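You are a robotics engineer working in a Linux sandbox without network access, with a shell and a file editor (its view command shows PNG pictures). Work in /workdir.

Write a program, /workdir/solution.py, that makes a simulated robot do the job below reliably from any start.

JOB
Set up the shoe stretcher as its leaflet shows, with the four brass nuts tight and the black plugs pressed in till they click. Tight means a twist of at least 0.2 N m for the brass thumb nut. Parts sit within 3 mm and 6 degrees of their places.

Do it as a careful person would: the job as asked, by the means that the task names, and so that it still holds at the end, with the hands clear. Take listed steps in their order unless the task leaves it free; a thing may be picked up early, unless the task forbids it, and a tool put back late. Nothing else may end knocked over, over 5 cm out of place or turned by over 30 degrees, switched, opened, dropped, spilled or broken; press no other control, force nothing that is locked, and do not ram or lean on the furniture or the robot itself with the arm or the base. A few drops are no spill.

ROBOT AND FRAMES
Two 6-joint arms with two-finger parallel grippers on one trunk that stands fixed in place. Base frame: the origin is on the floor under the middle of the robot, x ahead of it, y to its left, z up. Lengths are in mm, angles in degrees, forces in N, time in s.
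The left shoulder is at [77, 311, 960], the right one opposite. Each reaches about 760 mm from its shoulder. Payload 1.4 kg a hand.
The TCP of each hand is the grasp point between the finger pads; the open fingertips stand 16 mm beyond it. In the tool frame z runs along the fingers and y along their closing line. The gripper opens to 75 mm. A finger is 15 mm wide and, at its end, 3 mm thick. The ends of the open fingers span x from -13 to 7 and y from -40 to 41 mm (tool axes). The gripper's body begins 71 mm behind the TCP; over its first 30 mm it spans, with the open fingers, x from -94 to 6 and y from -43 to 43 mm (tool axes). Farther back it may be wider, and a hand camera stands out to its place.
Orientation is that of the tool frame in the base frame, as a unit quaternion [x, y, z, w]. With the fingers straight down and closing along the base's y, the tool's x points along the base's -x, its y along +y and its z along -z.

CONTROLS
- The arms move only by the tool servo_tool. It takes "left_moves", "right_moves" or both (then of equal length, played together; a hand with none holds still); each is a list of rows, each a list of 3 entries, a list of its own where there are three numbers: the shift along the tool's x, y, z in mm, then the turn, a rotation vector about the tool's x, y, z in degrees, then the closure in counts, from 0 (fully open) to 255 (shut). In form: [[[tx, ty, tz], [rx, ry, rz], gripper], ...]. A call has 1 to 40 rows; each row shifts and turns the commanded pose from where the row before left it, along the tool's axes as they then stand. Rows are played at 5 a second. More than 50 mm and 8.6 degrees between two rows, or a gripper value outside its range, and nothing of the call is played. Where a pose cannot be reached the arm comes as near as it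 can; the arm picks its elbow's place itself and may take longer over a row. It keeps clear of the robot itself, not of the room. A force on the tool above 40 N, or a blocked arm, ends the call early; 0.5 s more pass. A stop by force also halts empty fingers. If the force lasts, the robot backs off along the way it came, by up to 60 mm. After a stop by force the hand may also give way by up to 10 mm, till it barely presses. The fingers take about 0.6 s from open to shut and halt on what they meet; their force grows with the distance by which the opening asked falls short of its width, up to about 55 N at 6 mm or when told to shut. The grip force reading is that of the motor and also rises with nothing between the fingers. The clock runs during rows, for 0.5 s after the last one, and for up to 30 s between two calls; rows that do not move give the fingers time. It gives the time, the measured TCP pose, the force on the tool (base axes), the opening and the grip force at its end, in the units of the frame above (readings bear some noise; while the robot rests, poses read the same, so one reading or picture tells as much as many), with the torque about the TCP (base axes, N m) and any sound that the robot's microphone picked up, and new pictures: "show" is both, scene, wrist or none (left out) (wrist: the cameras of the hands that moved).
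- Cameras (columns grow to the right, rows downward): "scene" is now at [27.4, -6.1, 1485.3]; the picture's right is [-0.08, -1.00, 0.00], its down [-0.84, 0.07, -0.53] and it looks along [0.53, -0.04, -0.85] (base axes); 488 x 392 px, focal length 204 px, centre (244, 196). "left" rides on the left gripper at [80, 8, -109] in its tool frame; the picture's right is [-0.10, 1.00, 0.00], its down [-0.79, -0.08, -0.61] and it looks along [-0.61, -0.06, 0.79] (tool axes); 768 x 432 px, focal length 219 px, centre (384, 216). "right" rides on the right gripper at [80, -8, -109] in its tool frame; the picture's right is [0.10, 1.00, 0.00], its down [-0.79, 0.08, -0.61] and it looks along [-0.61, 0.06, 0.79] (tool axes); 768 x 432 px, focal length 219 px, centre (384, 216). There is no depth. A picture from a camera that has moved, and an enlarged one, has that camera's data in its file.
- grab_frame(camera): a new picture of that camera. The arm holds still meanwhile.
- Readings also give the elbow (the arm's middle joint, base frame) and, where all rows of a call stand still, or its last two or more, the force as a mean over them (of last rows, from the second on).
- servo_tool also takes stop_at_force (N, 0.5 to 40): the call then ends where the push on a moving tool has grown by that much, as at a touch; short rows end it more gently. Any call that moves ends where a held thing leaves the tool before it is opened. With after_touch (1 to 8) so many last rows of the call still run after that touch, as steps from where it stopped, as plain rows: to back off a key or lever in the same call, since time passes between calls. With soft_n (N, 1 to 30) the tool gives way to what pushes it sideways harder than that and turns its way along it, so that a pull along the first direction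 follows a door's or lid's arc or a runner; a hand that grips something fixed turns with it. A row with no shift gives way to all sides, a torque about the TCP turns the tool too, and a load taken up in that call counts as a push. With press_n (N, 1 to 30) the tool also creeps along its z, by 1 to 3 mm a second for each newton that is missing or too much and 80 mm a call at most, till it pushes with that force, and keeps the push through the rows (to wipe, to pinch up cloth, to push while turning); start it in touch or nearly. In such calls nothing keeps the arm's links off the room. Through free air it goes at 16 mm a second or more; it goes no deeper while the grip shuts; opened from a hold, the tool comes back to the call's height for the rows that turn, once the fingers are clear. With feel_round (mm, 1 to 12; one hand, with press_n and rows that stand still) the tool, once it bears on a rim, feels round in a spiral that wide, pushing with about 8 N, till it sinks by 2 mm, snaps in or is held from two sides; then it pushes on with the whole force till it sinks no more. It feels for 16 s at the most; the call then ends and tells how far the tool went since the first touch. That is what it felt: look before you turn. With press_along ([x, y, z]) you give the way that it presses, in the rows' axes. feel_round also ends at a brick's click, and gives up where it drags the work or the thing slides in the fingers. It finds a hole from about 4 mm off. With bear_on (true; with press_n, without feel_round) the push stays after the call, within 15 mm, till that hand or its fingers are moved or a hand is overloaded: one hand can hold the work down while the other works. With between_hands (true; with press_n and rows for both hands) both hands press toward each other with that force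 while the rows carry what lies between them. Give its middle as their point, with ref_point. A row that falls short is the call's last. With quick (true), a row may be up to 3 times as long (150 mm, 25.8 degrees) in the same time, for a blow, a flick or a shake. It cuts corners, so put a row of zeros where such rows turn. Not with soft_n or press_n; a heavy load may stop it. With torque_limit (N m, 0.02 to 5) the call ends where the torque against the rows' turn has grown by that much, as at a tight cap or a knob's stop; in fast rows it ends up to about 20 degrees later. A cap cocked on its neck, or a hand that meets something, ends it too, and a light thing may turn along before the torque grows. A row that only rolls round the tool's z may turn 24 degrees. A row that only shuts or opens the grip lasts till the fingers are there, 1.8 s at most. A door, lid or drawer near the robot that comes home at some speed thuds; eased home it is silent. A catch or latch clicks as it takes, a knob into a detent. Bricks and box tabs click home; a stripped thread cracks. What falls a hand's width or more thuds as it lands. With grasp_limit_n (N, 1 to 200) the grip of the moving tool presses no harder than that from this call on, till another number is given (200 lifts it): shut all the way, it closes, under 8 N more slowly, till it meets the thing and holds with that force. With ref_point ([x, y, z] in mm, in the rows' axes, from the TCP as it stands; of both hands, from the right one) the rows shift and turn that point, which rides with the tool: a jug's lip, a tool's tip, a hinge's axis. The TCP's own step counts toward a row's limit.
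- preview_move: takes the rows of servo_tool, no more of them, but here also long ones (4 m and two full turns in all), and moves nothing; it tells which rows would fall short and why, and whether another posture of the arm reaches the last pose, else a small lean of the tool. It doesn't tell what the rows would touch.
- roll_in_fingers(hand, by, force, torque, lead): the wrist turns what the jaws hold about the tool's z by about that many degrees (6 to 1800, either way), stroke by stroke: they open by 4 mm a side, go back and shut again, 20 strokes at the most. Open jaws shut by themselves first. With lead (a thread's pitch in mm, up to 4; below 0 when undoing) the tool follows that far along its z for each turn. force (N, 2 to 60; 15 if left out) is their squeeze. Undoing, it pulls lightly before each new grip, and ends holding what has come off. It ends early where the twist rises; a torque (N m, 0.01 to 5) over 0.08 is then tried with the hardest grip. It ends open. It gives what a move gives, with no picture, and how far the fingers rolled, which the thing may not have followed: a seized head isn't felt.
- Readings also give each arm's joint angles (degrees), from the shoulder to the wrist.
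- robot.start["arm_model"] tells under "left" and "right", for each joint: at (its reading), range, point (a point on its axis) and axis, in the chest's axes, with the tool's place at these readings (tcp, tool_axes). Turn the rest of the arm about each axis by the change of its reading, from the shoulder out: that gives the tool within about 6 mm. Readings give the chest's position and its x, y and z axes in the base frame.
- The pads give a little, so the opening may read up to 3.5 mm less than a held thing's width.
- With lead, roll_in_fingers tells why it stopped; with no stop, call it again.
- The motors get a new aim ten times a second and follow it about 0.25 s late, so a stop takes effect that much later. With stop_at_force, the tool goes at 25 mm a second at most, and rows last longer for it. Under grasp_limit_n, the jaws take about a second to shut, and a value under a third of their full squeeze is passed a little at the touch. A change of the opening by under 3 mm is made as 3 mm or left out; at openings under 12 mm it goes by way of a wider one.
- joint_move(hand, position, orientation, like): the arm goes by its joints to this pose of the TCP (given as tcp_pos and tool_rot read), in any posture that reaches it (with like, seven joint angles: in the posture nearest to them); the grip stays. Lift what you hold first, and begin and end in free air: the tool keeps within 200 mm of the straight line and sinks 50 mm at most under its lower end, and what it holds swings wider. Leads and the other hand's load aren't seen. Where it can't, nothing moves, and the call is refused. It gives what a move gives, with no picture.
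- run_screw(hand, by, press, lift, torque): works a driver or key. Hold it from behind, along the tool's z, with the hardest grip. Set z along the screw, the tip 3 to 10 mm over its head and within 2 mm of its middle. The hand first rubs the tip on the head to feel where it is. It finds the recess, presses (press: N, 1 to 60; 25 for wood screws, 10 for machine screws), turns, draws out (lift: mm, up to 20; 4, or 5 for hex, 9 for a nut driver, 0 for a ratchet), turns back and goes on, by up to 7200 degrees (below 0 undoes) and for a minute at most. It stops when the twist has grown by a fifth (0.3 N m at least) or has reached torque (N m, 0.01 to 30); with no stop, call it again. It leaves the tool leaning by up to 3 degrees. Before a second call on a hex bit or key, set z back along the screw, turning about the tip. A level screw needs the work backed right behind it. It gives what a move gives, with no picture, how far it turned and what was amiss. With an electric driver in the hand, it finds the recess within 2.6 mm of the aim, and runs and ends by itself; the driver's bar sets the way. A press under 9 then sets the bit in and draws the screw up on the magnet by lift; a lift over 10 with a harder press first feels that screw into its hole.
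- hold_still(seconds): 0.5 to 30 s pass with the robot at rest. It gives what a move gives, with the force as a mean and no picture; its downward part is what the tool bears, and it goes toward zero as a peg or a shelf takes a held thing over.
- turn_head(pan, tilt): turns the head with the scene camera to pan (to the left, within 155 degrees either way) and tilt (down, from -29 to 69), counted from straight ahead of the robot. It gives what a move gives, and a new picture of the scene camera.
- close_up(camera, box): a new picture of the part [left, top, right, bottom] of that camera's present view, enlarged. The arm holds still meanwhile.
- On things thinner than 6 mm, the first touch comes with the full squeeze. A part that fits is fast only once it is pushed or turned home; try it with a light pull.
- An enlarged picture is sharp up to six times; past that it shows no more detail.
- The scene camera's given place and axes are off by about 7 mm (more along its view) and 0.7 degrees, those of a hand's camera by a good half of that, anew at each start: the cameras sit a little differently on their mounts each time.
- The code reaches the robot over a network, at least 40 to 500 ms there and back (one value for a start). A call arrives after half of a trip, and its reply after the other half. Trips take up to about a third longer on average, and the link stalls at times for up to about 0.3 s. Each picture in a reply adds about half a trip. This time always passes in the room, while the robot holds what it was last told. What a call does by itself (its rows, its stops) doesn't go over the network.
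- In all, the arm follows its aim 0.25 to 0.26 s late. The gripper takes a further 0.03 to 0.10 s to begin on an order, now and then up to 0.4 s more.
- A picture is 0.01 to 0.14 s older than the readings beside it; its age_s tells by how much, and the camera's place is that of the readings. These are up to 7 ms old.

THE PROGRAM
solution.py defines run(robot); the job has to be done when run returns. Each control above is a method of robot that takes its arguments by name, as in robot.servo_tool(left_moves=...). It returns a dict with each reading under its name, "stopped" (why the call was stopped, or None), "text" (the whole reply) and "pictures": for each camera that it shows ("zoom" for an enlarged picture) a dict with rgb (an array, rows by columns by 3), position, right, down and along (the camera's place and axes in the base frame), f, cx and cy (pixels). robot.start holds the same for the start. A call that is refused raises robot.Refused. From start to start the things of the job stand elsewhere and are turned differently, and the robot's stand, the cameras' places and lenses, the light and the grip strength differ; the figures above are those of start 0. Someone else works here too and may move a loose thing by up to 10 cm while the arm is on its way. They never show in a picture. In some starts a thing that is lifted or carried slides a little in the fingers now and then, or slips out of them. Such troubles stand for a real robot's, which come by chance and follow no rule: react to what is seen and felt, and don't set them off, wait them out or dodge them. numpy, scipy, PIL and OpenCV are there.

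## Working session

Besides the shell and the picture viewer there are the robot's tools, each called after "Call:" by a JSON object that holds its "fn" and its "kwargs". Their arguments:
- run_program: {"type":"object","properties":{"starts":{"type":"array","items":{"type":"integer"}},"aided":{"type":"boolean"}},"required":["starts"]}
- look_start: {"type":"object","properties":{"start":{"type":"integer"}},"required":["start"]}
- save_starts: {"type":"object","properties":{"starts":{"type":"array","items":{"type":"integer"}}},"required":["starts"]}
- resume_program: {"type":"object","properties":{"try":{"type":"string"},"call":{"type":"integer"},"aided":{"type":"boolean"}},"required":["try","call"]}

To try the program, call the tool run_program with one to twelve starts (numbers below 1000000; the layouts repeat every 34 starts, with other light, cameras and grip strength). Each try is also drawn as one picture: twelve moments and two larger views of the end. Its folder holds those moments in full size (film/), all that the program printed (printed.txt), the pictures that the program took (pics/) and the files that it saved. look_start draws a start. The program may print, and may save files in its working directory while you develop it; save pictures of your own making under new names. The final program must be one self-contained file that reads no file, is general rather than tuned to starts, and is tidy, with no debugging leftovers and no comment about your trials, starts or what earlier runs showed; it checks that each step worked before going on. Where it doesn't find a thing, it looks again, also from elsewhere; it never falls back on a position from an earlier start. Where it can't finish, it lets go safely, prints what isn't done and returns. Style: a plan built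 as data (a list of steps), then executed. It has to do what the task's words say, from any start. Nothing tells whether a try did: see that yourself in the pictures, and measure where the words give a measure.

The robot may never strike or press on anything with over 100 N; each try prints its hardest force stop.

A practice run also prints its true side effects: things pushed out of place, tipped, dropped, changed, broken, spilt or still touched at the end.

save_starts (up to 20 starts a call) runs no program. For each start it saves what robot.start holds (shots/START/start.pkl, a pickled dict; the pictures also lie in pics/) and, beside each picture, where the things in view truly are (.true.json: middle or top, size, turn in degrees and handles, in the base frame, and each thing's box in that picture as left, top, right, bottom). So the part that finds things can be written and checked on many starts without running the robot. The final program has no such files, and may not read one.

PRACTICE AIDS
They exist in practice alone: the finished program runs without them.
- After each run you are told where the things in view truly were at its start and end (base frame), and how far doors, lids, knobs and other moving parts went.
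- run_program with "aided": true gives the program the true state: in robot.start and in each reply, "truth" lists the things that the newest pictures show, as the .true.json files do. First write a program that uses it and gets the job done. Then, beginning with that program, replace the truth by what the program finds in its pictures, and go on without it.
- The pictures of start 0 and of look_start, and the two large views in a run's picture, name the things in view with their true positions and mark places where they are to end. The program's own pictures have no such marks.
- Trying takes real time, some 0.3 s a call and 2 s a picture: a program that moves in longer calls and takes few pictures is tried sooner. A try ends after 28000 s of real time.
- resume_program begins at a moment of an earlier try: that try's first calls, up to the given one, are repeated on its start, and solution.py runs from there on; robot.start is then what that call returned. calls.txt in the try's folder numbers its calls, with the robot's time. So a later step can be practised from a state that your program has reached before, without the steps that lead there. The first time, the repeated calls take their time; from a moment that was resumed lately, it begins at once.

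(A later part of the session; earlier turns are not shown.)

```bash
cd /workdir && ls -la . dev runs v | head -150
```

```text
.:
total 44
drwxr-xr-x  8 agent agent 4096 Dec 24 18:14 .
drwxr-xr-x 22 root  root  4096 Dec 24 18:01 ..
drwxr-xr-x  3 agent agent 4096 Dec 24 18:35 dev
-rw-r--r--  1 agent agent  649 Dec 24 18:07 mont.py
drwxr-xr-x  2 agent agent 4096 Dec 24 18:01 pics
drwxr-xr-x 16 agent agent 4096 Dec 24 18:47 runs
drwxr-xr-x 22 agent agent 4096 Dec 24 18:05 shots
-rw-r--r--  1 agent agent 1391 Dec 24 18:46 solution.py
drwxr-xr-x  3 agent agent 4096 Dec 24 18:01 start0
drwxr-xr-x  2 agent agent 4096 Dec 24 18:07 v

dev:
total 1072
drwxr-xr-x 3 agent agent   4096 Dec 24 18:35 .
drwxr-xr-x 8 agent agent   4096 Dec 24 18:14 ..
drwxr-xr-x 2 agent agent   4096 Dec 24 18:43 __pycache__
-rw-r--r-- 1 agent agent 522481 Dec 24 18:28 cal_008_start3.pkl
-rw-r--r-- 1 agent agent 519182 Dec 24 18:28 cal_008_start7.pkl
-rw-r--r-- 1 agent agent   2357 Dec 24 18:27 calfit.py
-rw-r--r-- 1 agent agent   1634 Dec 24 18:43 data.py
-rw-r--r-- 1 agent agent   2267 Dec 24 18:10 kin.py
-rw-r--r-- 1 agent agent   4536 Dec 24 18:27 platefit.py
-rw-r--r-- 1 agent agent    372 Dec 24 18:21 platev.pkl
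-rw-r--r-- 1 agent agent    895 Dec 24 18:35 plot.py
-rw-r--r-- 1 agent agent   3020 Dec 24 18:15 probe.py
-rw-r--r-- 1 agent agent   5547 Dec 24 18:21 vis.py

runs:
total 64
drwxr-xr-x 16 agent agent 4096 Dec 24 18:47 .
drwxr-xr-x  8 agent agent 4096 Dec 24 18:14 ..
drwxr-xr-x  3 agent agent 4096 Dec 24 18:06 002_start1
drwxr-xr-x  4 agent agent 4096 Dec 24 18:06 003_start0
drwxr-xr-x  4 agent agent 4096 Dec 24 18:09 004_start0
drwxr-xr-x  4 agent agent 4096 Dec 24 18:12 005_start0
drwxr-xr-x  4 agent agent 4096 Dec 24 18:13 006_start0
drwxr-xr-x  4 agent agent 4096 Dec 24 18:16 007_start0
drwxr-xr-x  4 agent agent 4096 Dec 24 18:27 008_start3
drwxr-xr-x  4 agent agent 4096 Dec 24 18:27 008_start7
drwxr-xr-x  4 agent agent 4096 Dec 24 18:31 009_start7
drwxr-xr-x  4 agent agent 4096 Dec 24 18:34 010_start7
drwxr-xr-x  4 agent agent 4096 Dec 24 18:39 011_start7
drwxr-xr-x  4 agent agent 4096 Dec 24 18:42 012_start7
drwxr-xr-x  4 agent agent 4096 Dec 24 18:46 013_start7
drwxr-xr-x  4 agent agent 4096 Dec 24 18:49 014_start7

v:
total 1228
drwxr-xr-x 2 agent agent    4096 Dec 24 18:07 .
drwxr-xr-x 8 agent agent    4096 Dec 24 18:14 ..
-rw-r--r-- 1 agent agent  138659 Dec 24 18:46 a.png
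-rw-r--r-- 1 agent agent 1107372 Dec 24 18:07 b.png
```

```bash
cd /workdir && cat dev/kin.py dev/probe.py dev/vis.py
```

```text
import numpy as np
from scipy.spatial.transform import Rotation as Rot
SIDE={"right":1,"left":-1}
LO=np.array([-148,-88,2,-88,2,-118.]); HI=np.array([173,118,175,88,178,118.])
def rx(a):
    c,s=np.cos(np.radians(a)),np.sin(np.radians(a)); return np.array([[1,0,0],[0,c,-s],[0,s,c]])
def ry(a):
    c,s=np.cos(np.radians(a)),np.sin(np.radians(a)); return np.array([[c,0,s],[0,1,0],[-s,0,c]])
def rz(a):
    c,s=np.cos(np.radians(a)),np.sin(np.radians(a)); return np.array([[c,-s,0],[s,c,0],[0,0,1]])
def T(R=np.eye(3),p=(0,0,0)):
    M=np.eye(4); M[:3,:3]=R; M[:3,3]=p; return M
def inv(M): return T(M[:3,:3].T,-M[:3,:3].T@M[:3,3])
G=dict(r0=20.,l1=264.,l2=245.,o2=60.,l3=74.,tx=44.,ty=0.,tz=166.4,z0=960.)
def frames(h,q,G=G):
    s=SIDE[h]; F=[]
    M=T(rz(s*q[0]),(60,-300*s,G["z0"])); F.append(M)
    M=M@T(ry(q[1]),(G["r0"],0,0)); F.append(M)
    M=M@T(ry(q[2]),(0,0,G["l1"])); F.append(M)
    M=M@T(ry(q[3]),(-G["o2"],0,G["l2"])); F.append(M)
    M=M@T(rx(s*(q[4]-90)),(0,0,G["l3"])); F.append(M)
    M=M@T(rz(s*q[5])); F.append(M)
    F.append(M@T(p=(G["tx"],G["ty"],G["tz"])))
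    return F
def fk(h,q,G=G): return frames(h,q,G)[-1]
def ik(h,M):
    s=SIDE[h]; R=M[:3,:3]
    w=M[:3,3]-R@[G["tx"],G["ty"],G["tz"]]-[60,-300*s,G["z0"]]
    az=np.degrees(np.arctan2(w[1],w[0])); L=rz(-az)@R; z=L[:,2]
    b=-np.degrees(np.arcsin(np.clip(z[1],-1,1))); phi=np.degrees(np.arctan2(z[0],z[2]))%360
    u=np.hypot(w[0],w[1])-G["r0"]-G["l3"]*np.sin(np.radians(phi)); v=w[2]-G["l3"]*np.cos(np.radians(phi))
    l2=np.hypot(G["l2"],G["o2"]); c=(u*u+v*v-G["l1"]**2-l2**2)/(2*G["l1"]*l2)
    if abs(c)>1: return None
    e=np.arccos(c)
    q2=np.degrees(np.arctan2(u,v)-np.arctan2(l2*np.sin(e),G["l1"]+l2*np.cos(e)))
    q3=np.degrees(e+np.arctan2(G["o2"],G["l2"]))
    K=(ry(phi)@rx(b)).T@L
    return np.array([s*az,q2,q3,phi-q2-q3,90+s*b,s*np.degrees(np.arctan2(K[1,0],K[0,0]))])
def ok(q,m=3): return q is not None and (q>LO+m).all() and (q<HI-m).all()
def tool(yaw,tilt): return rz(yaw)@ry(180-tilt)
def meas(r,h): return T(Rot.from_quat(r[h+"_tool_rot"]).as_matrix(),r[h+"_tcp_pos"])
def joints(r,h): return np.delete(np.array(r[h+"_joint angles"],float),2)
def diff(A,B):
    return np.r_[A[:3,3]-B[:3,3],Rot.from_matrix(A[:3,:3]@B[:3,:3].T).as_rotvec(degrees=True)]
import numpy as np, pickle, os, time
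from kin import *
np.set_printoptions(precision=2,suppress=True,linewidth=200)
class P:
    def __init__(s,robot,cmd=None,grip=None):
        s.robot=robot; s.r=robot.start; s.log=[]; s.n=0
        s.cmd=cmd or {h:meas(s.r,h) for h in SIDE}; s.grip=grip or {h:0 for h in SIDE}
        s.rec("start",{},s.r)
    def rec(s,name,kw,r):
        e={k:v for k,v in r.items() if k not in("pictures",)}
        e["pics"]={k:{a:b for a,b in v.items() if a!="rgb"} for k,v in r.get("pictures",{}).items()}
        e["call"]=name; e["kw"]=kw; e["cmd"]={h:m.copy() for h,m in s.cmd.items()}; e["n"]=s.n
        s.log.append(e); s.n+=1
    def call(s,name,**kw):
        r=getattr(s.robot,name)(**kw)
        if "clock" in r and "left_tcp_pos" in r: s.r=r
        s.rec(name,kw,r); return r
    def rows(s,h,poses):
        out=[]; C=s.cmd[h]
        for M in poses:
            D=inv(C)@M; out.append([D[:3,3].tolist(),Rot.from_matrix(D[:3,:3]).as_rotvec(degrees=True).tolist(),s.grip[h]]); C=M
        s.cmd[h]=C
        return out
    def path(s,h,M,joint=True,step=35,ang=7):
        C=s.cmd[h]; d=diff(M,C)
        n=int(max(1,np.ceil(max(np.linalg.norm(d[:3])/step,np.linalg.norm(d[3:])/ang))))
        if joint:
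            a,b=ik(h,C),ik(h,M); assert ok(b,0),(b,M)
            while True:
                ps=[fk(h,a+(b-a)*k/n) for k in range(1,n+1)]
                ds=[diff(y,x) for x,y in zip([C]+ps,ps)]
                if max(max(np.linalg.norm(x[:3])/step,np.linalg.norm(x[3:])/ang) for x in ds)<1.05: return ps
                n+=1
        return [T(Rot.from_rotvec(d[3:]*k/n,degrees=True).as_matrix()@C[:3,:3],C[:3,3]+d[:3]*k/n) for k in range(1,n+1)]
    def go(s,h,M,joint=True,step=35,ang=7,rest=2,**kw):
        ps=s.path(h,M,joint,step,ang)+[M]*rest
        for i in range(0,len(ps),40):
            r=s.call("servo_tool",**{h+"_moves":s.rows(h,ps[i:i+40])},**kw)
            if r["stopped"]: print("STOP",r["stopped"]); break
        return r
    def show(s,tag,h):
        r=s.r; q=ik(h,meas(r,h)); qc=ik(h,s.cmd[h])
        print(s.n-1,tag,"t",r["clock"],"p",r[h+"_tcp_pos"],"err",diff(meas(r,h),s.cmd[h]),"dq",None if q is None or qc is None else q-qc,"F",r[h+"_force"],"gap",r[h+"_finger_gap"],r["stopped"] or "")
    def save(s): pickle.dump(s.log,open("log.pkl","wb"))
    def zoom_at(s,h,X,k):
        pic=s.call("grab_frame",camera=h)["pictures"][h] if not hasattr(s,"lastpic") else s.lastpic
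        c=np.array([pic["right"],pic["down"],pic["along"]])@(np.array(X)-pic["position"])
        H,W=pic["rgb"].shape[:2]
        u=np.clip(pic["f"]*c[0]/c[2]+pic["cx"],W/2/k,W-W/2/k); v=np.clip(pic["f"]*c[1]/c[2]+pic["cy"],H/2/k,H-H/2/k)
        return s.call("close_up",camera=h,box=[int(round(x)) for x in (u-W/2/k,v-H/2/k,u+W/2/k,v+H/2/k)])
    def look(s,h,pos,yaw,tilt,**kw):
        M=T(tool(yaw,tilt),pos)
        if not ok(ik(h,M),1): print("no",pos,yaw,tilt,ik(h,M)); return None
        r=s.go(h,M,rest=4,show="wrist",**kw); s.lastpic=r["pictures"][h]; return r
import numpy as np, cv2, json
from scipy.spatial import ConvexHull
from kin import *
def unit(v): return v/np.maximum(np.linalg.norm(v,axis=-1,keepdims=True),1e-12)
def at(M,X): return np.asarray(X,float)@M[:3,:3].T+M[:3,3]
def twist(d): return T(Rot.from_rotvec(d[3:],degrees=True).as_matrix(),d[:3])
def untwist(M): return np.r_[M[:3,3],Rot.from_matrix(M[:3,:3]).as_rotvec(degrees=True)]
def ramp(x,a,b): return np.clip((x-a)/(b-a),0,1)
def circle(r,z,x=0.,y=0.,n=24):
    a=np.arange(n)*2*np.pi/n; return np.c_[x+r*np.cos(a),y+r*np.sin(a),np.full(n,float(z))]
def lathe(profile,x=0.,y=0.,n=24): return np.vstack([circle(r,z,x,y,n) for r,z in profile])
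def rounded(a,b,r,z,x=0.,y=0.,n=5):
    t=np.linspace(0,np.pi/2,n); q=np.c_[a-r+r*np.cos(t),b-r+r*np.sin(t)]
    p=np.vstack([q*s for s in ((1,1),(1,-1),(-1,1),(-1,-1))]); return np.c_[p+[x,y],np.full(len(p),float(z))]
class Solid:
    def __init__(s,points,stuff,step=2.0):
        hull=ConvexHull(points); s.stuff=stuff; s.points=hull.points[hull.vertices]
        s.planes=hull.equations[np.unique(hull.equations.round(4),axis=0,return_index=True)[1]]
        s.centre=(s.points.min(0)+s.points.max(0))/2; s.radius=np.linalg.norm(s.points-s.centre,axis=1).max()
        f,k=np.nonzero(hull.neighbors>np.arange(len(hull.neighbors))[:,None])
        n1,n2=hull.equations[f,:3],hull.equations[hull.neighbors[f,k],:3]
        ia,ib=hull.simplices[f,(k+1)%3],hull.simplices[f,(k+2)%3]
        a,b=hull.points[ia],hull.points[ib]
        length=np.linalg.norm(b-a,axis=1); count=np.ceil(length/step).astype(int)*((n1*n2).sum(1)<1-1e-7)
        e=np.repeat(np.arange(len(a)),count); t=(np.arange(len(e))-np.repeat(np.cumsum(count)-count,count)+.5)/count[e]
        s.X=a[e]+t[:,None]*(b-a)[e]; s.along=unit(b-a)[e]; s.n1,s.n2=n1[e],n2[e]; s.length=(length/np.maximum(count,1))[e]
        s.ia,s.ib,s.t=ia[e],ib[e],t
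    def contour(s,eye):
        v=eye-s.X; return np.nonzero(((s.n1*v).sum(1)>0)!=((s.n2*v).sum(1)>0))[0]
    def hides(s,eye,X,grow=0.):
        d=X-eye; t=np.clip(((s.centre-eye)*d).sum(1)/(d*d).sum(1),0,1)
        near=np.linalg.norm(eye+t[:,None]*d-s.centre,axis=1)<s.radius+grow; out=np.zeros(len(X),bool)
        if near.any():
            h=s.planes[:,:3]@eye+s.planes[:,3]-grow; r=d[near]@s.planes[:,:3].T; r[np.abs(r)<1e-9]=1e-9; t=-h/r
            enter=np.where(r<0,t,0).max(1); leave=np.where(r>0,t,1).min(1); out[near]=enter<np.minimum(leave,1)
        return out
class View:
    def __init__(s,pic,white=np.ones(3)):
        s.raw=pic["rgb"]; s.f,s.c=pic["f"],np.array([pic["cx"],pic["cy"]])-.5
        s.rgb=cv2.GaussianBlur(s.raw.astype(np.float32),(0,0),.7)/np.float32(white)
        u,_,v=np.linalg.svd(np.array([pic["right"],pic["down"],pic["along"]]).T); s.given=T(u@v,pic["position"])
        s.size=np.array(s.raw.shape[1::-1])
    def uv(s,P): return s.f*P[...,:2]/np.maximum(P[...,2:],1e-3)+s.c
    def inside(s,P,m=2):
        p=s.uv(P); return (P[...,2]>10)&(p>m).all(-1)&(p<s.size-1-m).all(-1)
    def sample(s,p): return cv2.remap(s.rgb,p[...,0].astype(np.float32),p[...,1].astype(np.float32),cv2.INTER_LINEAR,borderMode=cv2.BORDER_REPLICATE)
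def load(f,white=None):
    j=json.load(open(f[:-4]+".json")); j["rgb"]=cv2.imread(f)[...,::-1]
    return View(j,whiteof(j["rgb"]) if white is None else white)
def whiteof(rgb):
    p=cv2.blur(rgb,(3,3))[::3,::3].reshape(-1,3).astype(float); p=p[p.max(1)<250]
    m=p.min(1); p=p[m>=np.percentile(m,85)]; w=np.median(p/p.mean(1,keepdims=True),0); return w
def tones(rgb):
    t=rgb.sum(-1)+12; a=(rgb[...,0]-rgb[...,1])/t; b=(rgb[...,1]-rgb[...,2])/t
    return np.degrees(np.arctan2(b,a)),np.hypot(a,b),t/3-4
def band(x,a,b,c,d): return np.minimum(ramp(x,a,b),ramp(x,d,c))
def likeness(stuff,rgb):
    hue,sat,lum=tones(rgb)
    if stuff=="red": return band(hue,-45,-25,12,22)*ramp(sat,.04,.11)
    if stuff=="wood": return band(hue,24,36,62,70)*ramp(sat,.04,.10)
    if stuff=="brown": return band(hue,4,12,34,46)*ramp(sat,.03,.08)
    if stuff=="brass": return band(hue,45,60,95,110)*ramp(sat,.15,.25)
    if stuff=="blue": return band(hue,-165,-150,-105,-90)*ramp(sat,.06,.16)
    if stuff=="steel": return ramp(sat,.17,.06)
    if stuff=="black": return ramp(lum,95,55)*ramp(sat,.2,.1)
def normals(view,P,along,out):
    m=unit(np.cross(P,along)); m*=np.sign((m*out).sum(1))[:,None]; return unit(m[:,:2])
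def search(view,stuff,p,n,reach):
    """offset along n of the edge of stuff, and its strength"""
    w=3; s=np.arange(-reach-w,reach+w+1.); rgb=view.sample(p[:,None]+s[:,None]*n[:,None])
    lum=np.log(rgb.mean(-1)+8)
    if stuff=="hole": like=-lum*1.6
    elif stuff=="edge": like=None
    else: like=likeness(stuff,rgb)
    g=np.linalg.norm(rgb[:,w+1:-w+1]-rgb[:,w-1:-w-1],axis=-1)
    if like is None: step=ramp(g/(rgb[:,w:-w].mean(-1)+30),0,.35)
    else:
        c=np.cumsum(like,1); k=np.arange(w,len(s)-w)
        step=np.minimum((c[:,k-1]-np.c_[np.zeros(len(p)),c][:,k-w]-c[:,k+w]+c[:,k])/w,1)
    s=s[w:-w]; rows=np.arange(len(p))
    k=(step*(1-.4*(s/reach)**2)).argmax(1); strength=step[rows,k]
    k=np.clip((g*(np.abs(s-s[k][:,None])<=1)).argmax(1),1,len(s)-2)
    a,b,c=g[rows,k-1],g[rows,k],g[rows,k+1]
    return s[k]+np.clip(.5*(a-c)/np.minimum(a-2*b+c,-1e-3),-.6,.6),ramp(strength,.2,.6)
def draw(view,p,col,im=None,k=1):
    if im is None: im=np.ascontiguousarray(cv2.resize(view.raw[...,::-1],None,fx=k,fy=k,interpolation=cv2.INTER_CUBIC))
    for q in ((p+.5)*k-.5).round().astype(int):
        if 0<=q[0]<im.shape[1] and 0<=q[1]<im.shape[0]: im[q[1],q[0]]=col
    return im
```

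```bash
cd /workdir && cat dev/platefit.py dev/data.py dev/calfit.py mont.py dev/plot.py
```

```text
from vis import *
import glob,pickle
np.set_printoptions(precision=2,suppress=True,linewidth=200)
PN="a b th r ch ofx ofy ifx ify orx ory irx iry hs ipx y hi idx hid hpx hh hdx hhd rp rt hc x0 rth".split()
P0=np.array([150,125,17,15,.7, 92,84,98,44,-3,95,-3,39,16.6,-8,66,62,14,38.6,-108,62,-84,38.6,3.9,3.1,1.55,0,4.])
def pts(v):
    d=dict(zip(PN,v)); globals().update({"_"+k:x for k,x in d.items()})
    out=[("red",np.vstack([rounded(_a,_b,_r,-_th),rounded(_a,_b,_r,-_ch),rounded(_a-_ch,_b-_ch,_r-_ch,0)]),4)]
    for s in (1,-1):
        for x,y,h in ((_ofx,_ofy,_hs),(_ifx,_ify,_hs),(_orx,_ory,_hs),(_irx,_iry,_hs),(_idx,_y,_hid),(_hdx,_y,_hhd)):
            out.append(("steel",lathe([(_rp,h-_hc),(_rt,h)],x,s*y,16),2))
        for x,h in ((_ipx,_hi),(_hpx,_hh)):
            out.append(("steel",lathe([(_rth,h-15),(_rth,h-_hc),(_rt,h)],x,s*_y,16),2))
    return out
def model(v): return [Solid(p,st,step) for st,p,step in pts(v)]
def measure(view,M,sol,mm,minpx=3):
    eye=inv(M)[:3,3]; out=[]
    for i,so in enumerate(sol):
        k=so.contour(eye); P=at(M,so.X[k]); k=k[view.inside(P,6)]
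        for j,o in enumerate(sol):
            if j and j!=i and len(k): k=k[~o.hides(eye,so.X[k],.5)]
        if i and len(k):
            zz=so.X[k,2]-so.points[:,2].min(); nz=(so.n1+so.n2)[k]
            k=k[(zz>1) if np.ptp(so.points[:,2])>5 else np.ones(len(k),bool)]
        if not len(k): continue
        P=at(M,so.X[k]); n=normals(view,P,so.along[k]@M[:3,:3].T,(so.n1+so.n2)[k]@M[:3,:3].T); p=view.uv(P)
        reach=int(np.clip(mm*view.f/np.median(P[:,2]),minpx,60))
        o,w=search(view,so.stuff,p,n,reach)
        out.append((np.full(len(k),i),k,p+o[:,None]*n,n,w*np.minimum(1,so.length[k]*view.f/P[:,2]/4)))
    return [np.concatenate(x) for x in zip(*out)]
def X_of(sol,ids,ks,P=None):
    X=np.zeros((len(ids),3))
    for i in np.unique(ids):
        m=ids==i; so=sol[i]; k=ks[m]
        X[m]=so.X[k] if P is None else P[i][1][so.ia[k]]*(1-so.t[k,None])+P[i][1][so.ib[k]]*so.t[k,None]
    return X
def jac(view,M,X,n):
    P=at(M,X); g=np.c_[n,-(n*P[:,:2]).sum(1)/P[:,2]]*(view.f/P[:,2:]); g=g@M[:3,:3]
    return np.c_[g,np.cross(X,g)*np.pi/180]
def fit(view,M,sol,sched=(25,15,10,6,4,2,1.5,1),prior=(20,20,20,4,4,4)):
    M0=M.copy(); L=np.diag(1/np.array(prior,float)**2)
    for mm in sched:
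        ids,ks,q,n,w=measure(view,M,sol,mm); X=X_of(sol,ids,ks)
        if mm>8: w=w*(ids==0)
        for it in range(5):
            P=at(M,X); r=((q-view.uv(P))*n).sum(1); J=jac(view,M,X,n); sc=np.maximum(.5,mm*view.f/P[:,2]/4)
            W=w/(1+(r/sc)**2)**2/sc**2; H=J.T@(W[:,None]*J)
            M=M@twist(np.linalg.solve(H+L,J.T@(W*r)-L@untwist(inv(M0)@M)))
    return M,(ids,ks,q,n,w),r,H
if __name__=="__main__":
    fs=[f"/workdir/runs/005_start0/pics/{k:03d}_zoom.png" for k in (2,4,6,8,10,12,14)]+[f"/workdir/runs/005_start0/pics/{k:03d}_right.png" for k in (1,3,5,7,9,11,13)]+[f"/workdir/runs/007_start0/pics/{k:03d}_zoom.png" for k in (4,5,6)]+["/workdir/runs/003_start0/pics/007_zoom.png"]
    V=[load(f) for f in fs]; v=P0.copy(); sol=model(v); PL=T(rz(1),(526,-24,756))
    def pri(x): return x.given if x.size[0]<700 else T(rz(-3)@rx(-1)@ry(-1)@x.given[:3,:3],x.given[:3,3])
    Ms=[fit(x,inv(pri(x))@PL,sol)[0] for x in V]
    for rnd,mm in enumerate((4,3,3,2,2,1.5,1,1)):
        sol=model(v); base=pts(v); pert=[pts(v+.01*np.eye(len(v))[i]) for i in range(len(v))]
        A=np.diag(1/np.array([.01 if k in("x0",) else .02 if k=="y" else 3 for k in PN])**2); B=np.zeros(len(v)); st=[]
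        for i,x in enumerate(V):
            Ms[i],(ids,ks,q,n,w),r,H=fit(x,Ms[i],sol,(mm,mm)); M=Ms[i]
            X=X_of(sol,ids,ks); J=jac(x,M,X,n); Jv=np.array([((X_of(sol,ids,ks,p)-X)*J[:,:3]).sum(1)/.01 for p in pert]).T
            sc=np.maximum(.5,mm*x.f/at(M,X)[:,2]/4); W=w/(1+(r/sc)**2)**2/sc**2
            Hc=J.T@(W[:,None]*J)+1e-3*np.eye(6); Hx=J.T@(W[:,None]*Jv)
            A+=Jv.T@(W[:,None]*Jv)-Hx.T@np.linalg.solve(Hc,Hx); B+=Jv.T@(W*r)-Hx.T@np.linalg.solve(Hc,J.T@(W*r)); st.append(np.median(np.abs(r[w>.3])))
        v=v+np.linalg.solve(A,B)
    print({k:round(float(x),2) for k,x in zip(PN,v)}); print(np.array(st))
    pickle.dump(v,open("/workdir/dev/platev.pkl","wb"))
    ims=[]
    for x,M in zip(V,Ms):
        ids,ks,q,n,w=measure(x,M,sol,1); im=draw(x,x.uv(at(M,X_of(sol,ids,ks))),(0,255,0)); ims.append(im)
        print(diff(PL@inv(M),x.given))
    import sys; sys.path.insert(0,"/workdir"); from mont import montage
    montage([ims[i] for i in (1,4,14,15)],2,"/workdir/v/a.png")
from vis import *
import glob,pickle
def views(run):
    log=pickle.load(open(f"/workdir/runs/{run}/log.pkl","rb")); fs=sorted(glob.glob(f"/workdir/runs/{run}/pics/*.png")); out=[]; i=0
    js=[json.load(open(f[:-4]+".json")) for f in fs]; used=set()
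    for e in log:
        for k,p in e["pics"].items():
            for i,(f,j) in enumerate(zip(fs,js)):
                if i not in used and f.endswith(k+".png") and np.allclose(j["position"],p["position"],atol=.06) and abs(j["f"]-p["f"])<.1 and abs(j["cx"]-p["cx"])<.1:
                    used.add(i); out.append((k,f,e)); break
    return log,out
def qread(e,h):
    q=joints(e,h); M=meas(e,h)
    for _ in range(2):
        d=diff(M,fk(h,q)); J=np.array([diff(fk(h,q+.01*x),fk(h,q))/.01 for x in np.eye(6)]).T
        W=np.diag(1/np.array([.1]*3+[.035]*3)**2); q=q+np.linalg.solve(J.T@W@J+np.eye(6)/.03**2,J.T@W@d+(joints(e,h)-q)/.03**2)
    return q
MASS=((1,(0,0,130),1.4),(2,(-50,0,125),1.0),(3,(0,0,50),.45),(4,(0,0,30),.4),(5,(0,0,70),.7))
def gravity(h,q):
    F=frames(h,q); s=SIDE[h]; ax=[s*F[0][:3,2],F[1][:3,1],F[2][:3,1],F[3][:3,1],s*F[4][:3,0],s*F[5][:3,2]]; t=np.zeros(6)
    for k,c,m in MASS:
        p=at(F[k],c)
        for j in range(k+1): t[j]+=np.cross(p-F[j][:3,3],[0,0,-9.81*m/1000])@ax[j]
    return t
def jacobian(h,q):
    F=frames(h,q); s=SIDE[h]; ax=[s*F[0][:3,2],F[1][:3,1],F[2][:3,1],F[3][:3,1],s*F[4][:3,0],s*F[5][:3,2]]
    return np.array([np.r_[np.cross(a,F[6][:3,3]-f[:3,3]),a] for a,f in zip(ax,F)]).T
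def torque(e,h):
    J=jacobian(h,qread(e,h)); return J[:3].T@np.array(e.get(h+"_mean force",e[h+"_force"]))/1000+J[3:].T@e[h+"_ft_torque"]
from platefit import *
from data import *
from scipy.optimize import least_squares
import sys
run=sys.argv[1]; px,py=map(float,sys.argv[2:4])
log,vs=views(run); sol=model(P0)
sc=load([f for k,f,e in vs if k=="scene"][0]); M=fit(sc,inv(sc.given)@T(p=(px,py,757)),sol,(30,20,10,6),(20,20,1,.1,.1,4))[0]; PL=sc.given@M; print(PL[:3,3])
PL=T(rz(np.degrees(np.arctan2(PL[1,0],PL[0,0]))),(*PL[:2,3],757))
out={}
for h in ("right","left"):
    D=[]
    for k,f,e in vs:
        if k==h and e["n"]>0:
            x=load(f); q=qread(e,h); D.append(dict(f=f,x=x,q=q,g=gravity(h,q),s=np.sign(ik(h,e["cmd"][h])-q),mount=inv(meas(e,h))@x.given,e=e))
    mt=np.array([untwist(inv(D[0]["mount"])@d["mount"]) for d in D]); mount=D[0]["mount"]@twist(np.median(mt,0)); print(h,"mount",mount[:3,3],"sd",mt.std(0))
    SD=np.r_[[3.]*6, [.01,.3,.3,1,1,1],[.3]*6,[3]*3,[.4]*3,[8,8,3,.3,.3,1]]
    def pred(d,c): return inv(PL@twist(c[24:30]))@fk(h,d["q"]+c[:6]+c[6:12]*d["g"]+c[12:18]*d["s"])@mount@twist(c[18:24])
    c=np.zeros(30)
    for rnd,(sched,pr) in enumerate((((40,30,20,15,10,6,4,2,1),20),((20,12,6,4,2,1),8),((8,4,2,1),4),((4,2,1,1),3))):
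        for d in D:
            M,(ids,ks,q,n,w),r,H=fit(d["x"],inv(pred(d,c)),sol,sched,[pr]*3+[pr/5]*3)
            d["M"]=M; d["good"]=(w*(np.abs(r)<.6))[ids>0].sum(); d["H"]=H
            d["L"]=np.linalg.cholesky(np.linalg.inv(np.linalg.inv(H+1e-4*np.eye(6))+np.diag([.3]*3+[.1]*3)**2)).T
        Gd=[d for d in D if d["good"]>12]
        def res(c): return np.r_[np.concatenate([d["L"]@untwist(inv(d["M"])@inv(pred(d,c))) for d in Gd]),c/SD]
        c=least_squares(res,c,loss="cauchy",f_scale=2 if rnd else 8,max_nfev=12).x; print(len(Gd),np.median(np.abs(res(c))))
    for n,k in (("off",0),("sag",6),("lash",12),("mount",18),("plate",24)): print(n,c[k:k+6])
    E=np.array([diff(inv(d["M"])@inv(mount),pred(d,c)@inv(mount)) for d in Gd]); print("tcp res mad",1.48*np.median(np.abs(E),0),"max",np.abs(E).max(0))
    dq=np.array([ik(h,PL@twist(c[24:30])@inv(d["M"])@inv(mount@twist(c[18:24])))-d["q"] for d in Gd])
    print("joint res",1.48*np.median(np.abs(dq-np.array([c[:6]+c[6:12]*d["g"]+c[12:18]*d["s"] for d in Gd])),0))
    for d,x in zip(Gd,dq): d["dq"]=x
    out[h]=dict(c=c,mount=mount,PL=PL,D=[{k:v for k,v in d.items() if k!="x"}|{"pred":pred(d,c)} for d in D])
pickle.dump(out,open(f"cal_{run}.pkl","wb"))
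import sys, cv2, numpy as np
def montage(files, cols, out, scale=1.0):
    ims=[cv2.imread(f) if isinstance(f,str) else f for f in files]
    if scale!=1: ims=[cv2.resize(i,None,fx=scale,fy=scale,interpolation=cv2.INTER_CUBIC if scale>1 else cv2.INTER_AREA) for i in ims]
    h=max(i.shape[0] for i in ims); w=max(i.shape[1] for i in ims)
    rows=(len(ims)+cols-1)//cols
    M=np.zeros((rows*h,cols*w,3),np.uint8)
    for k,i in enumerate(ims):
        M[(k//cols)*h:(k//cols)*h+i.shape[0],(k%cols)*w:(k%cols)*w+i.shape[1]]=i
    cv2.imwrite(out,M)
if __name__=="__main__":
    montage(sys.argv[4:],int(sys.argv[2]),sys.argv[1],float(sys.argv[3]))
import numpy as np,cv2
def scatter(x,y,title="",c=None,size=(420,320),lim=None):
    W,H=size; im=np.full((H,W,3),255,np.uint8); x0,x1,y0,y1=lim or (min(x),max(x),min(y),max(y))
    f=lambda a,b:(int(30+(a-x0)/(x1-x0+1e-9)*(W-40)),int(H-20-(b-y0)/(y1-y0+1e-9)*(H-40)))
    def ticks(a,b):
        s=10**np.floor(np.log10((b-a)/3+1e-9)); s*=1 if (b-a)/s<9 else 2 if (b-a)/s<18 else 5; return np.arange(np.ceil(a/s),b/s+1e-9)*s
    for t in ticks(x0,x1): cv2.line(im,f(t,y0),f(t,y1),(220,)*3); cv2.putText(im,"%g"%round(t,3),(f(t,y0)[0]-8,H-5),0,.35,(0,0,0))
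    for t in ticks(y0,y1): cv2.line(im,f(x0,t),f(x1,t),(220,)*3); cv2.putText(im,"%g"%round(t,3),(0,f(x0,t)[1]+3),0,.35,(0,0,0))
    for i,(a,b) in enumerate(zip(x,y)): cv2.circle(im,f(a,b),2,[(200,0,0),(0,0,220),(0,150,0),(0,0,0),(200,0,200)][0 if c is None else int(c[i])],-1)
    cv2.putText(im,title,(35,14),0,.45,(0,0,0)); return im
```

View /workdir/start0/pics/000_scene.png

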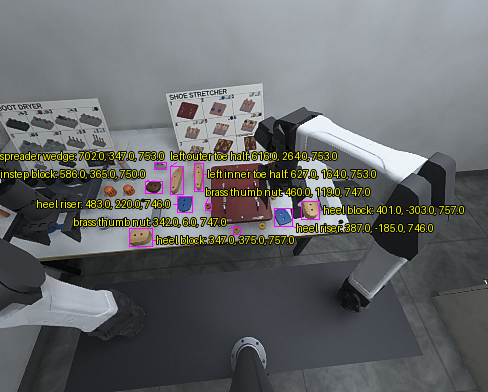

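```bash
cd /workdir && ls runs/008_start3 runs/008_start3/pics | head -30; ls runs/00[3-7]*/pics | grep -v json | tr '\n' ' '; cat shots/3/pics/000_scene.true.json | head -c 2500
```

```text
runs/008_start3:
calls.txt
film
film.png
log.pkl
pics
printed.txt
solution.py

runs/008_start3/pics:
000_left.json
000_left.png
000_right.json
000_right.png
000_scene.json
000_scene.png
002_right.json
002_right.png
004_right.json
004_right.png
005_right.json
005_right.png
007_right.json
007_right.png
008_right.json
008_right.png
010_right.json
010_right.png
012_right.json
012_right.png
runs/003_start0/pics: 000_left.png 000_right.png 000_scene.png 001_zoom.png 002_zoom.png 003_zoom.png 004_zoom.png 005_zoom.png 006_zoom.png 007_zoom.png 008_zoom.png  runs/004_start0/pics: 000_left.png 000_right.png 000_scene.png  runs/005_start0/pics: 000_left.png 000_right.png 000_scene.png 001_right.png 001_scene.png 002_zoom.png 003_right.png 003_scene.png 004_zoom.png 005_right.png 005_scene.png 006_zoom.png 007_right.png 007_scene.png 008_zoom.png 009_right.png 009_scene.png 010_zoom.png 011_right.png 011_scene.png 012_zoom.png 013_right.png 013_scene.png 014_zoom.png 015_right.png 015_scene.png 016_zoom.png 017_zoom.png 018_zoom.png  runs/006_start0/pics: 019_right.png 019_scene.png 020_zoom.png 021_zoom.png 022_zoom.png 023_zoom.png 024_zoom.png 025_zoom.png 026_zoom.png 027_zoom.png 028_zoom.png  runs/007_start0/pics: 000_left.png 000_right.png 000_scene.png 001_right.png 002_right.png 004_zoom.png 005_zoom.png 006_zoom.png 007_right.png 008_right.png 010_zoom.png 011_right.png 012_zoom.png 014_right.png 016_zoom.png 017_right.png 018_zoom.png 019_right.png 021_left.png 022_left.png 024_zoom.png 025_right.png 026_zoom.png 028_zoom.png {"time_s": 0.0, "things": [{"name": "left outer toe half",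 "centre": [462.0, 230.0, 753.0], "size": [46.0, 146.0, 26.0], "yaw": -97.0, "tilt": 0, "foot_top_z": [740.0, 766.0], "box": [187, 155, 205, 181]}, {"name": "left inner toe half", "centre": [440.0, 148.0, 753.0], "size": [43.0, 153.0, 26.0], "yaw": -88.0, "tilt": 0, "foot_top_z": [740.0, 766.0], "box": [210, 155, 219, 187]}, {"name": "spreader wedge", "centre": [201.0, 284.0, 753.0], "size": [27.0, 43.0, 26.0], "yaw": -59.0, "tilt": 0, "foot_top_z": [740.0, 766.0], "box": [167, 216, 177, 226]}, {"name": "instep block", "centre": [393.0, 369.0, 750.0], "size": [58.0, 64.0, 20.0], "yaw": -4.0, "tilt": 0, "foot_top_z": [740.0, 760.0], "box": [153, 171, 169, 185]}, {"name": "heel riser", "centre": [201.0, 176.0, 746.0], "size": [58.0, 72.0, 12.0], "yaw": -146.0, "tilt": 0, "foot_top_z": [740.0, 752.0], "box": [190, 214, 211, 227]}, {"name": "heel block", "centre": [310.0, 243.0, 757.0], "size": [58.0, 72.0, 34.0], "yaw": 59.0, "tilt": 0, "foot_top_z": [740.0, 774.0], "box": [175, 187, 196, 207]}, {"name": "right outer toe half", "centre": [443.0, -274.0, 753.0], "size": [46.0, 146.0, 26.0], "yaw": -92.0, "tilt": 0, "foot_top_z": [740.0, 766.0], "box": [306, 159, 319, 191]}, {"name": "right inner toe half", "centre": [448.0, -208.0, 753.0], "size": [43.0, 153.0, 26.0], "yaw": -90.0, "tilt": 0, "foot_top_z": [740.0, 766.0], "box": [294, 181, 301, 190]}, {"name": "spreader wedge", "centre": [194.0, -368.0, 753.0], "size": [27.0, 43.0, 26.0], "yaw": -72.0, "tilt": 0, "foot_top_z": [740.0, 766.0], "box": [338, 227, 349, 235]}, {"name": "instep block", "centre": [403.0, -389.0, 750.0], "size": [58.0, 64.0, 20.0], "yaw": -74.0, "tilt": 0, "foot_top_z": [740.0, 760.0], "box": [333, 177, 350, 192]}, {"name": "heel riser", "centre": [267.0, -192.0, 746.0], "size": [58.0, 72.0, 12.0],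 "yaw": 31.0, "tilt": 0, "foot_top_z": [740.0, 752.0], "box": [284, 205, 305, 223]}, {"name": "heel block", "centre": [245.0, -292.0, 757.0], "size": [58.0, 72.0, 34.0], "yaw": -92.0, "tilt": 0, "foot_top_z": [740.0, 774.0], "box": [313, 209, 331, 229]}, {"name": "pressure plug", "centre": [279.0, 400.0, 749.0], "size": [18.0, 18.0, 22.0], "yaw": 119.0, "tilt": 90, "foot_top_z": [738.0, 759.0]}, {"name": "pressure plug", "centre": [591.0, 429.0, 749.0], "size": [18.0, 18.0, 22.0], "yaw": 96.0, "tilt": 90, "foot_top_z": [740.0, 758.0]}, {"name": "brass thumb nut", "centre": [199.0, -69.0, 747.0], "size": [27.0, 27.0, 14.0], "yaw": 143.
```

```bash
cd /workdir && python3 mont.py v/a.png 2 1 runs/006_start0/pics/02{0,1,2,3,4,5}_zoom.png && python3 mont.py v/b.png 2 1 runs/008_start7/pics/0{02,10,20,30}_right.png 2>/dev/null; ls runs/008_start7/pics/*.png | tr '\n' ' ' | sed 's/runs.008_start7.pics.//g'
```

```text
000_left.png 000_right.png 000_scene.png 002_right.png 004_right.png 005_right.png 007_right.png 008_right.png 010_right.png 011_right.png 013_right.png 014_right.png 016_right.png 017_right.png 019_right.png 020_right.png 021_right.png 023_right.png 024_right.png 026_right.png 027_right.png 029_right.png 030_right.png 032_right.png 034_right.png 035_right.png 037_right.png 038_right.png 039_right.png 041_right.png 042_right.png 044_right.png 045_right.png 047_right.png 048_right.png 050_right.png 051_right.png 052_right.png 054_right.png 055_right.png 057_right.png 058_right.png 060_right.png 061_right.png 062_right.png 064_right.png 065_right.png 067_right.png 068_right.png 069_right.png 071_right.png 072_right.png 073_right.png 077_left.png 079_left.png 080_left.png 081_left.png 082_left.png 084_left.png 085_left.png 086_left.png 087_left.png 089_left.png 090_left.png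 091_left.png 092_left.png 093_left.png 095_left.png 096_left.png 097_left.png 098_left.png 099_left.png 101_left.png 102_left.png 103_left.png 105_left.png 106_left.png 107_left.png 109_left.png 110_left.png 111_left.png 112_left.png 113_left.png 115_left.png 116_left.png 117_left.png 118_left.png 120_left.png 121_left.png 122_left.png 123_left.png 124_left.png 126_left.png 127_left.png 128_left.png 129_left.png 130_left.png 132_left.png 133_left.png 134_left.png 135_left.png 136_left.png 138_left.png 
```

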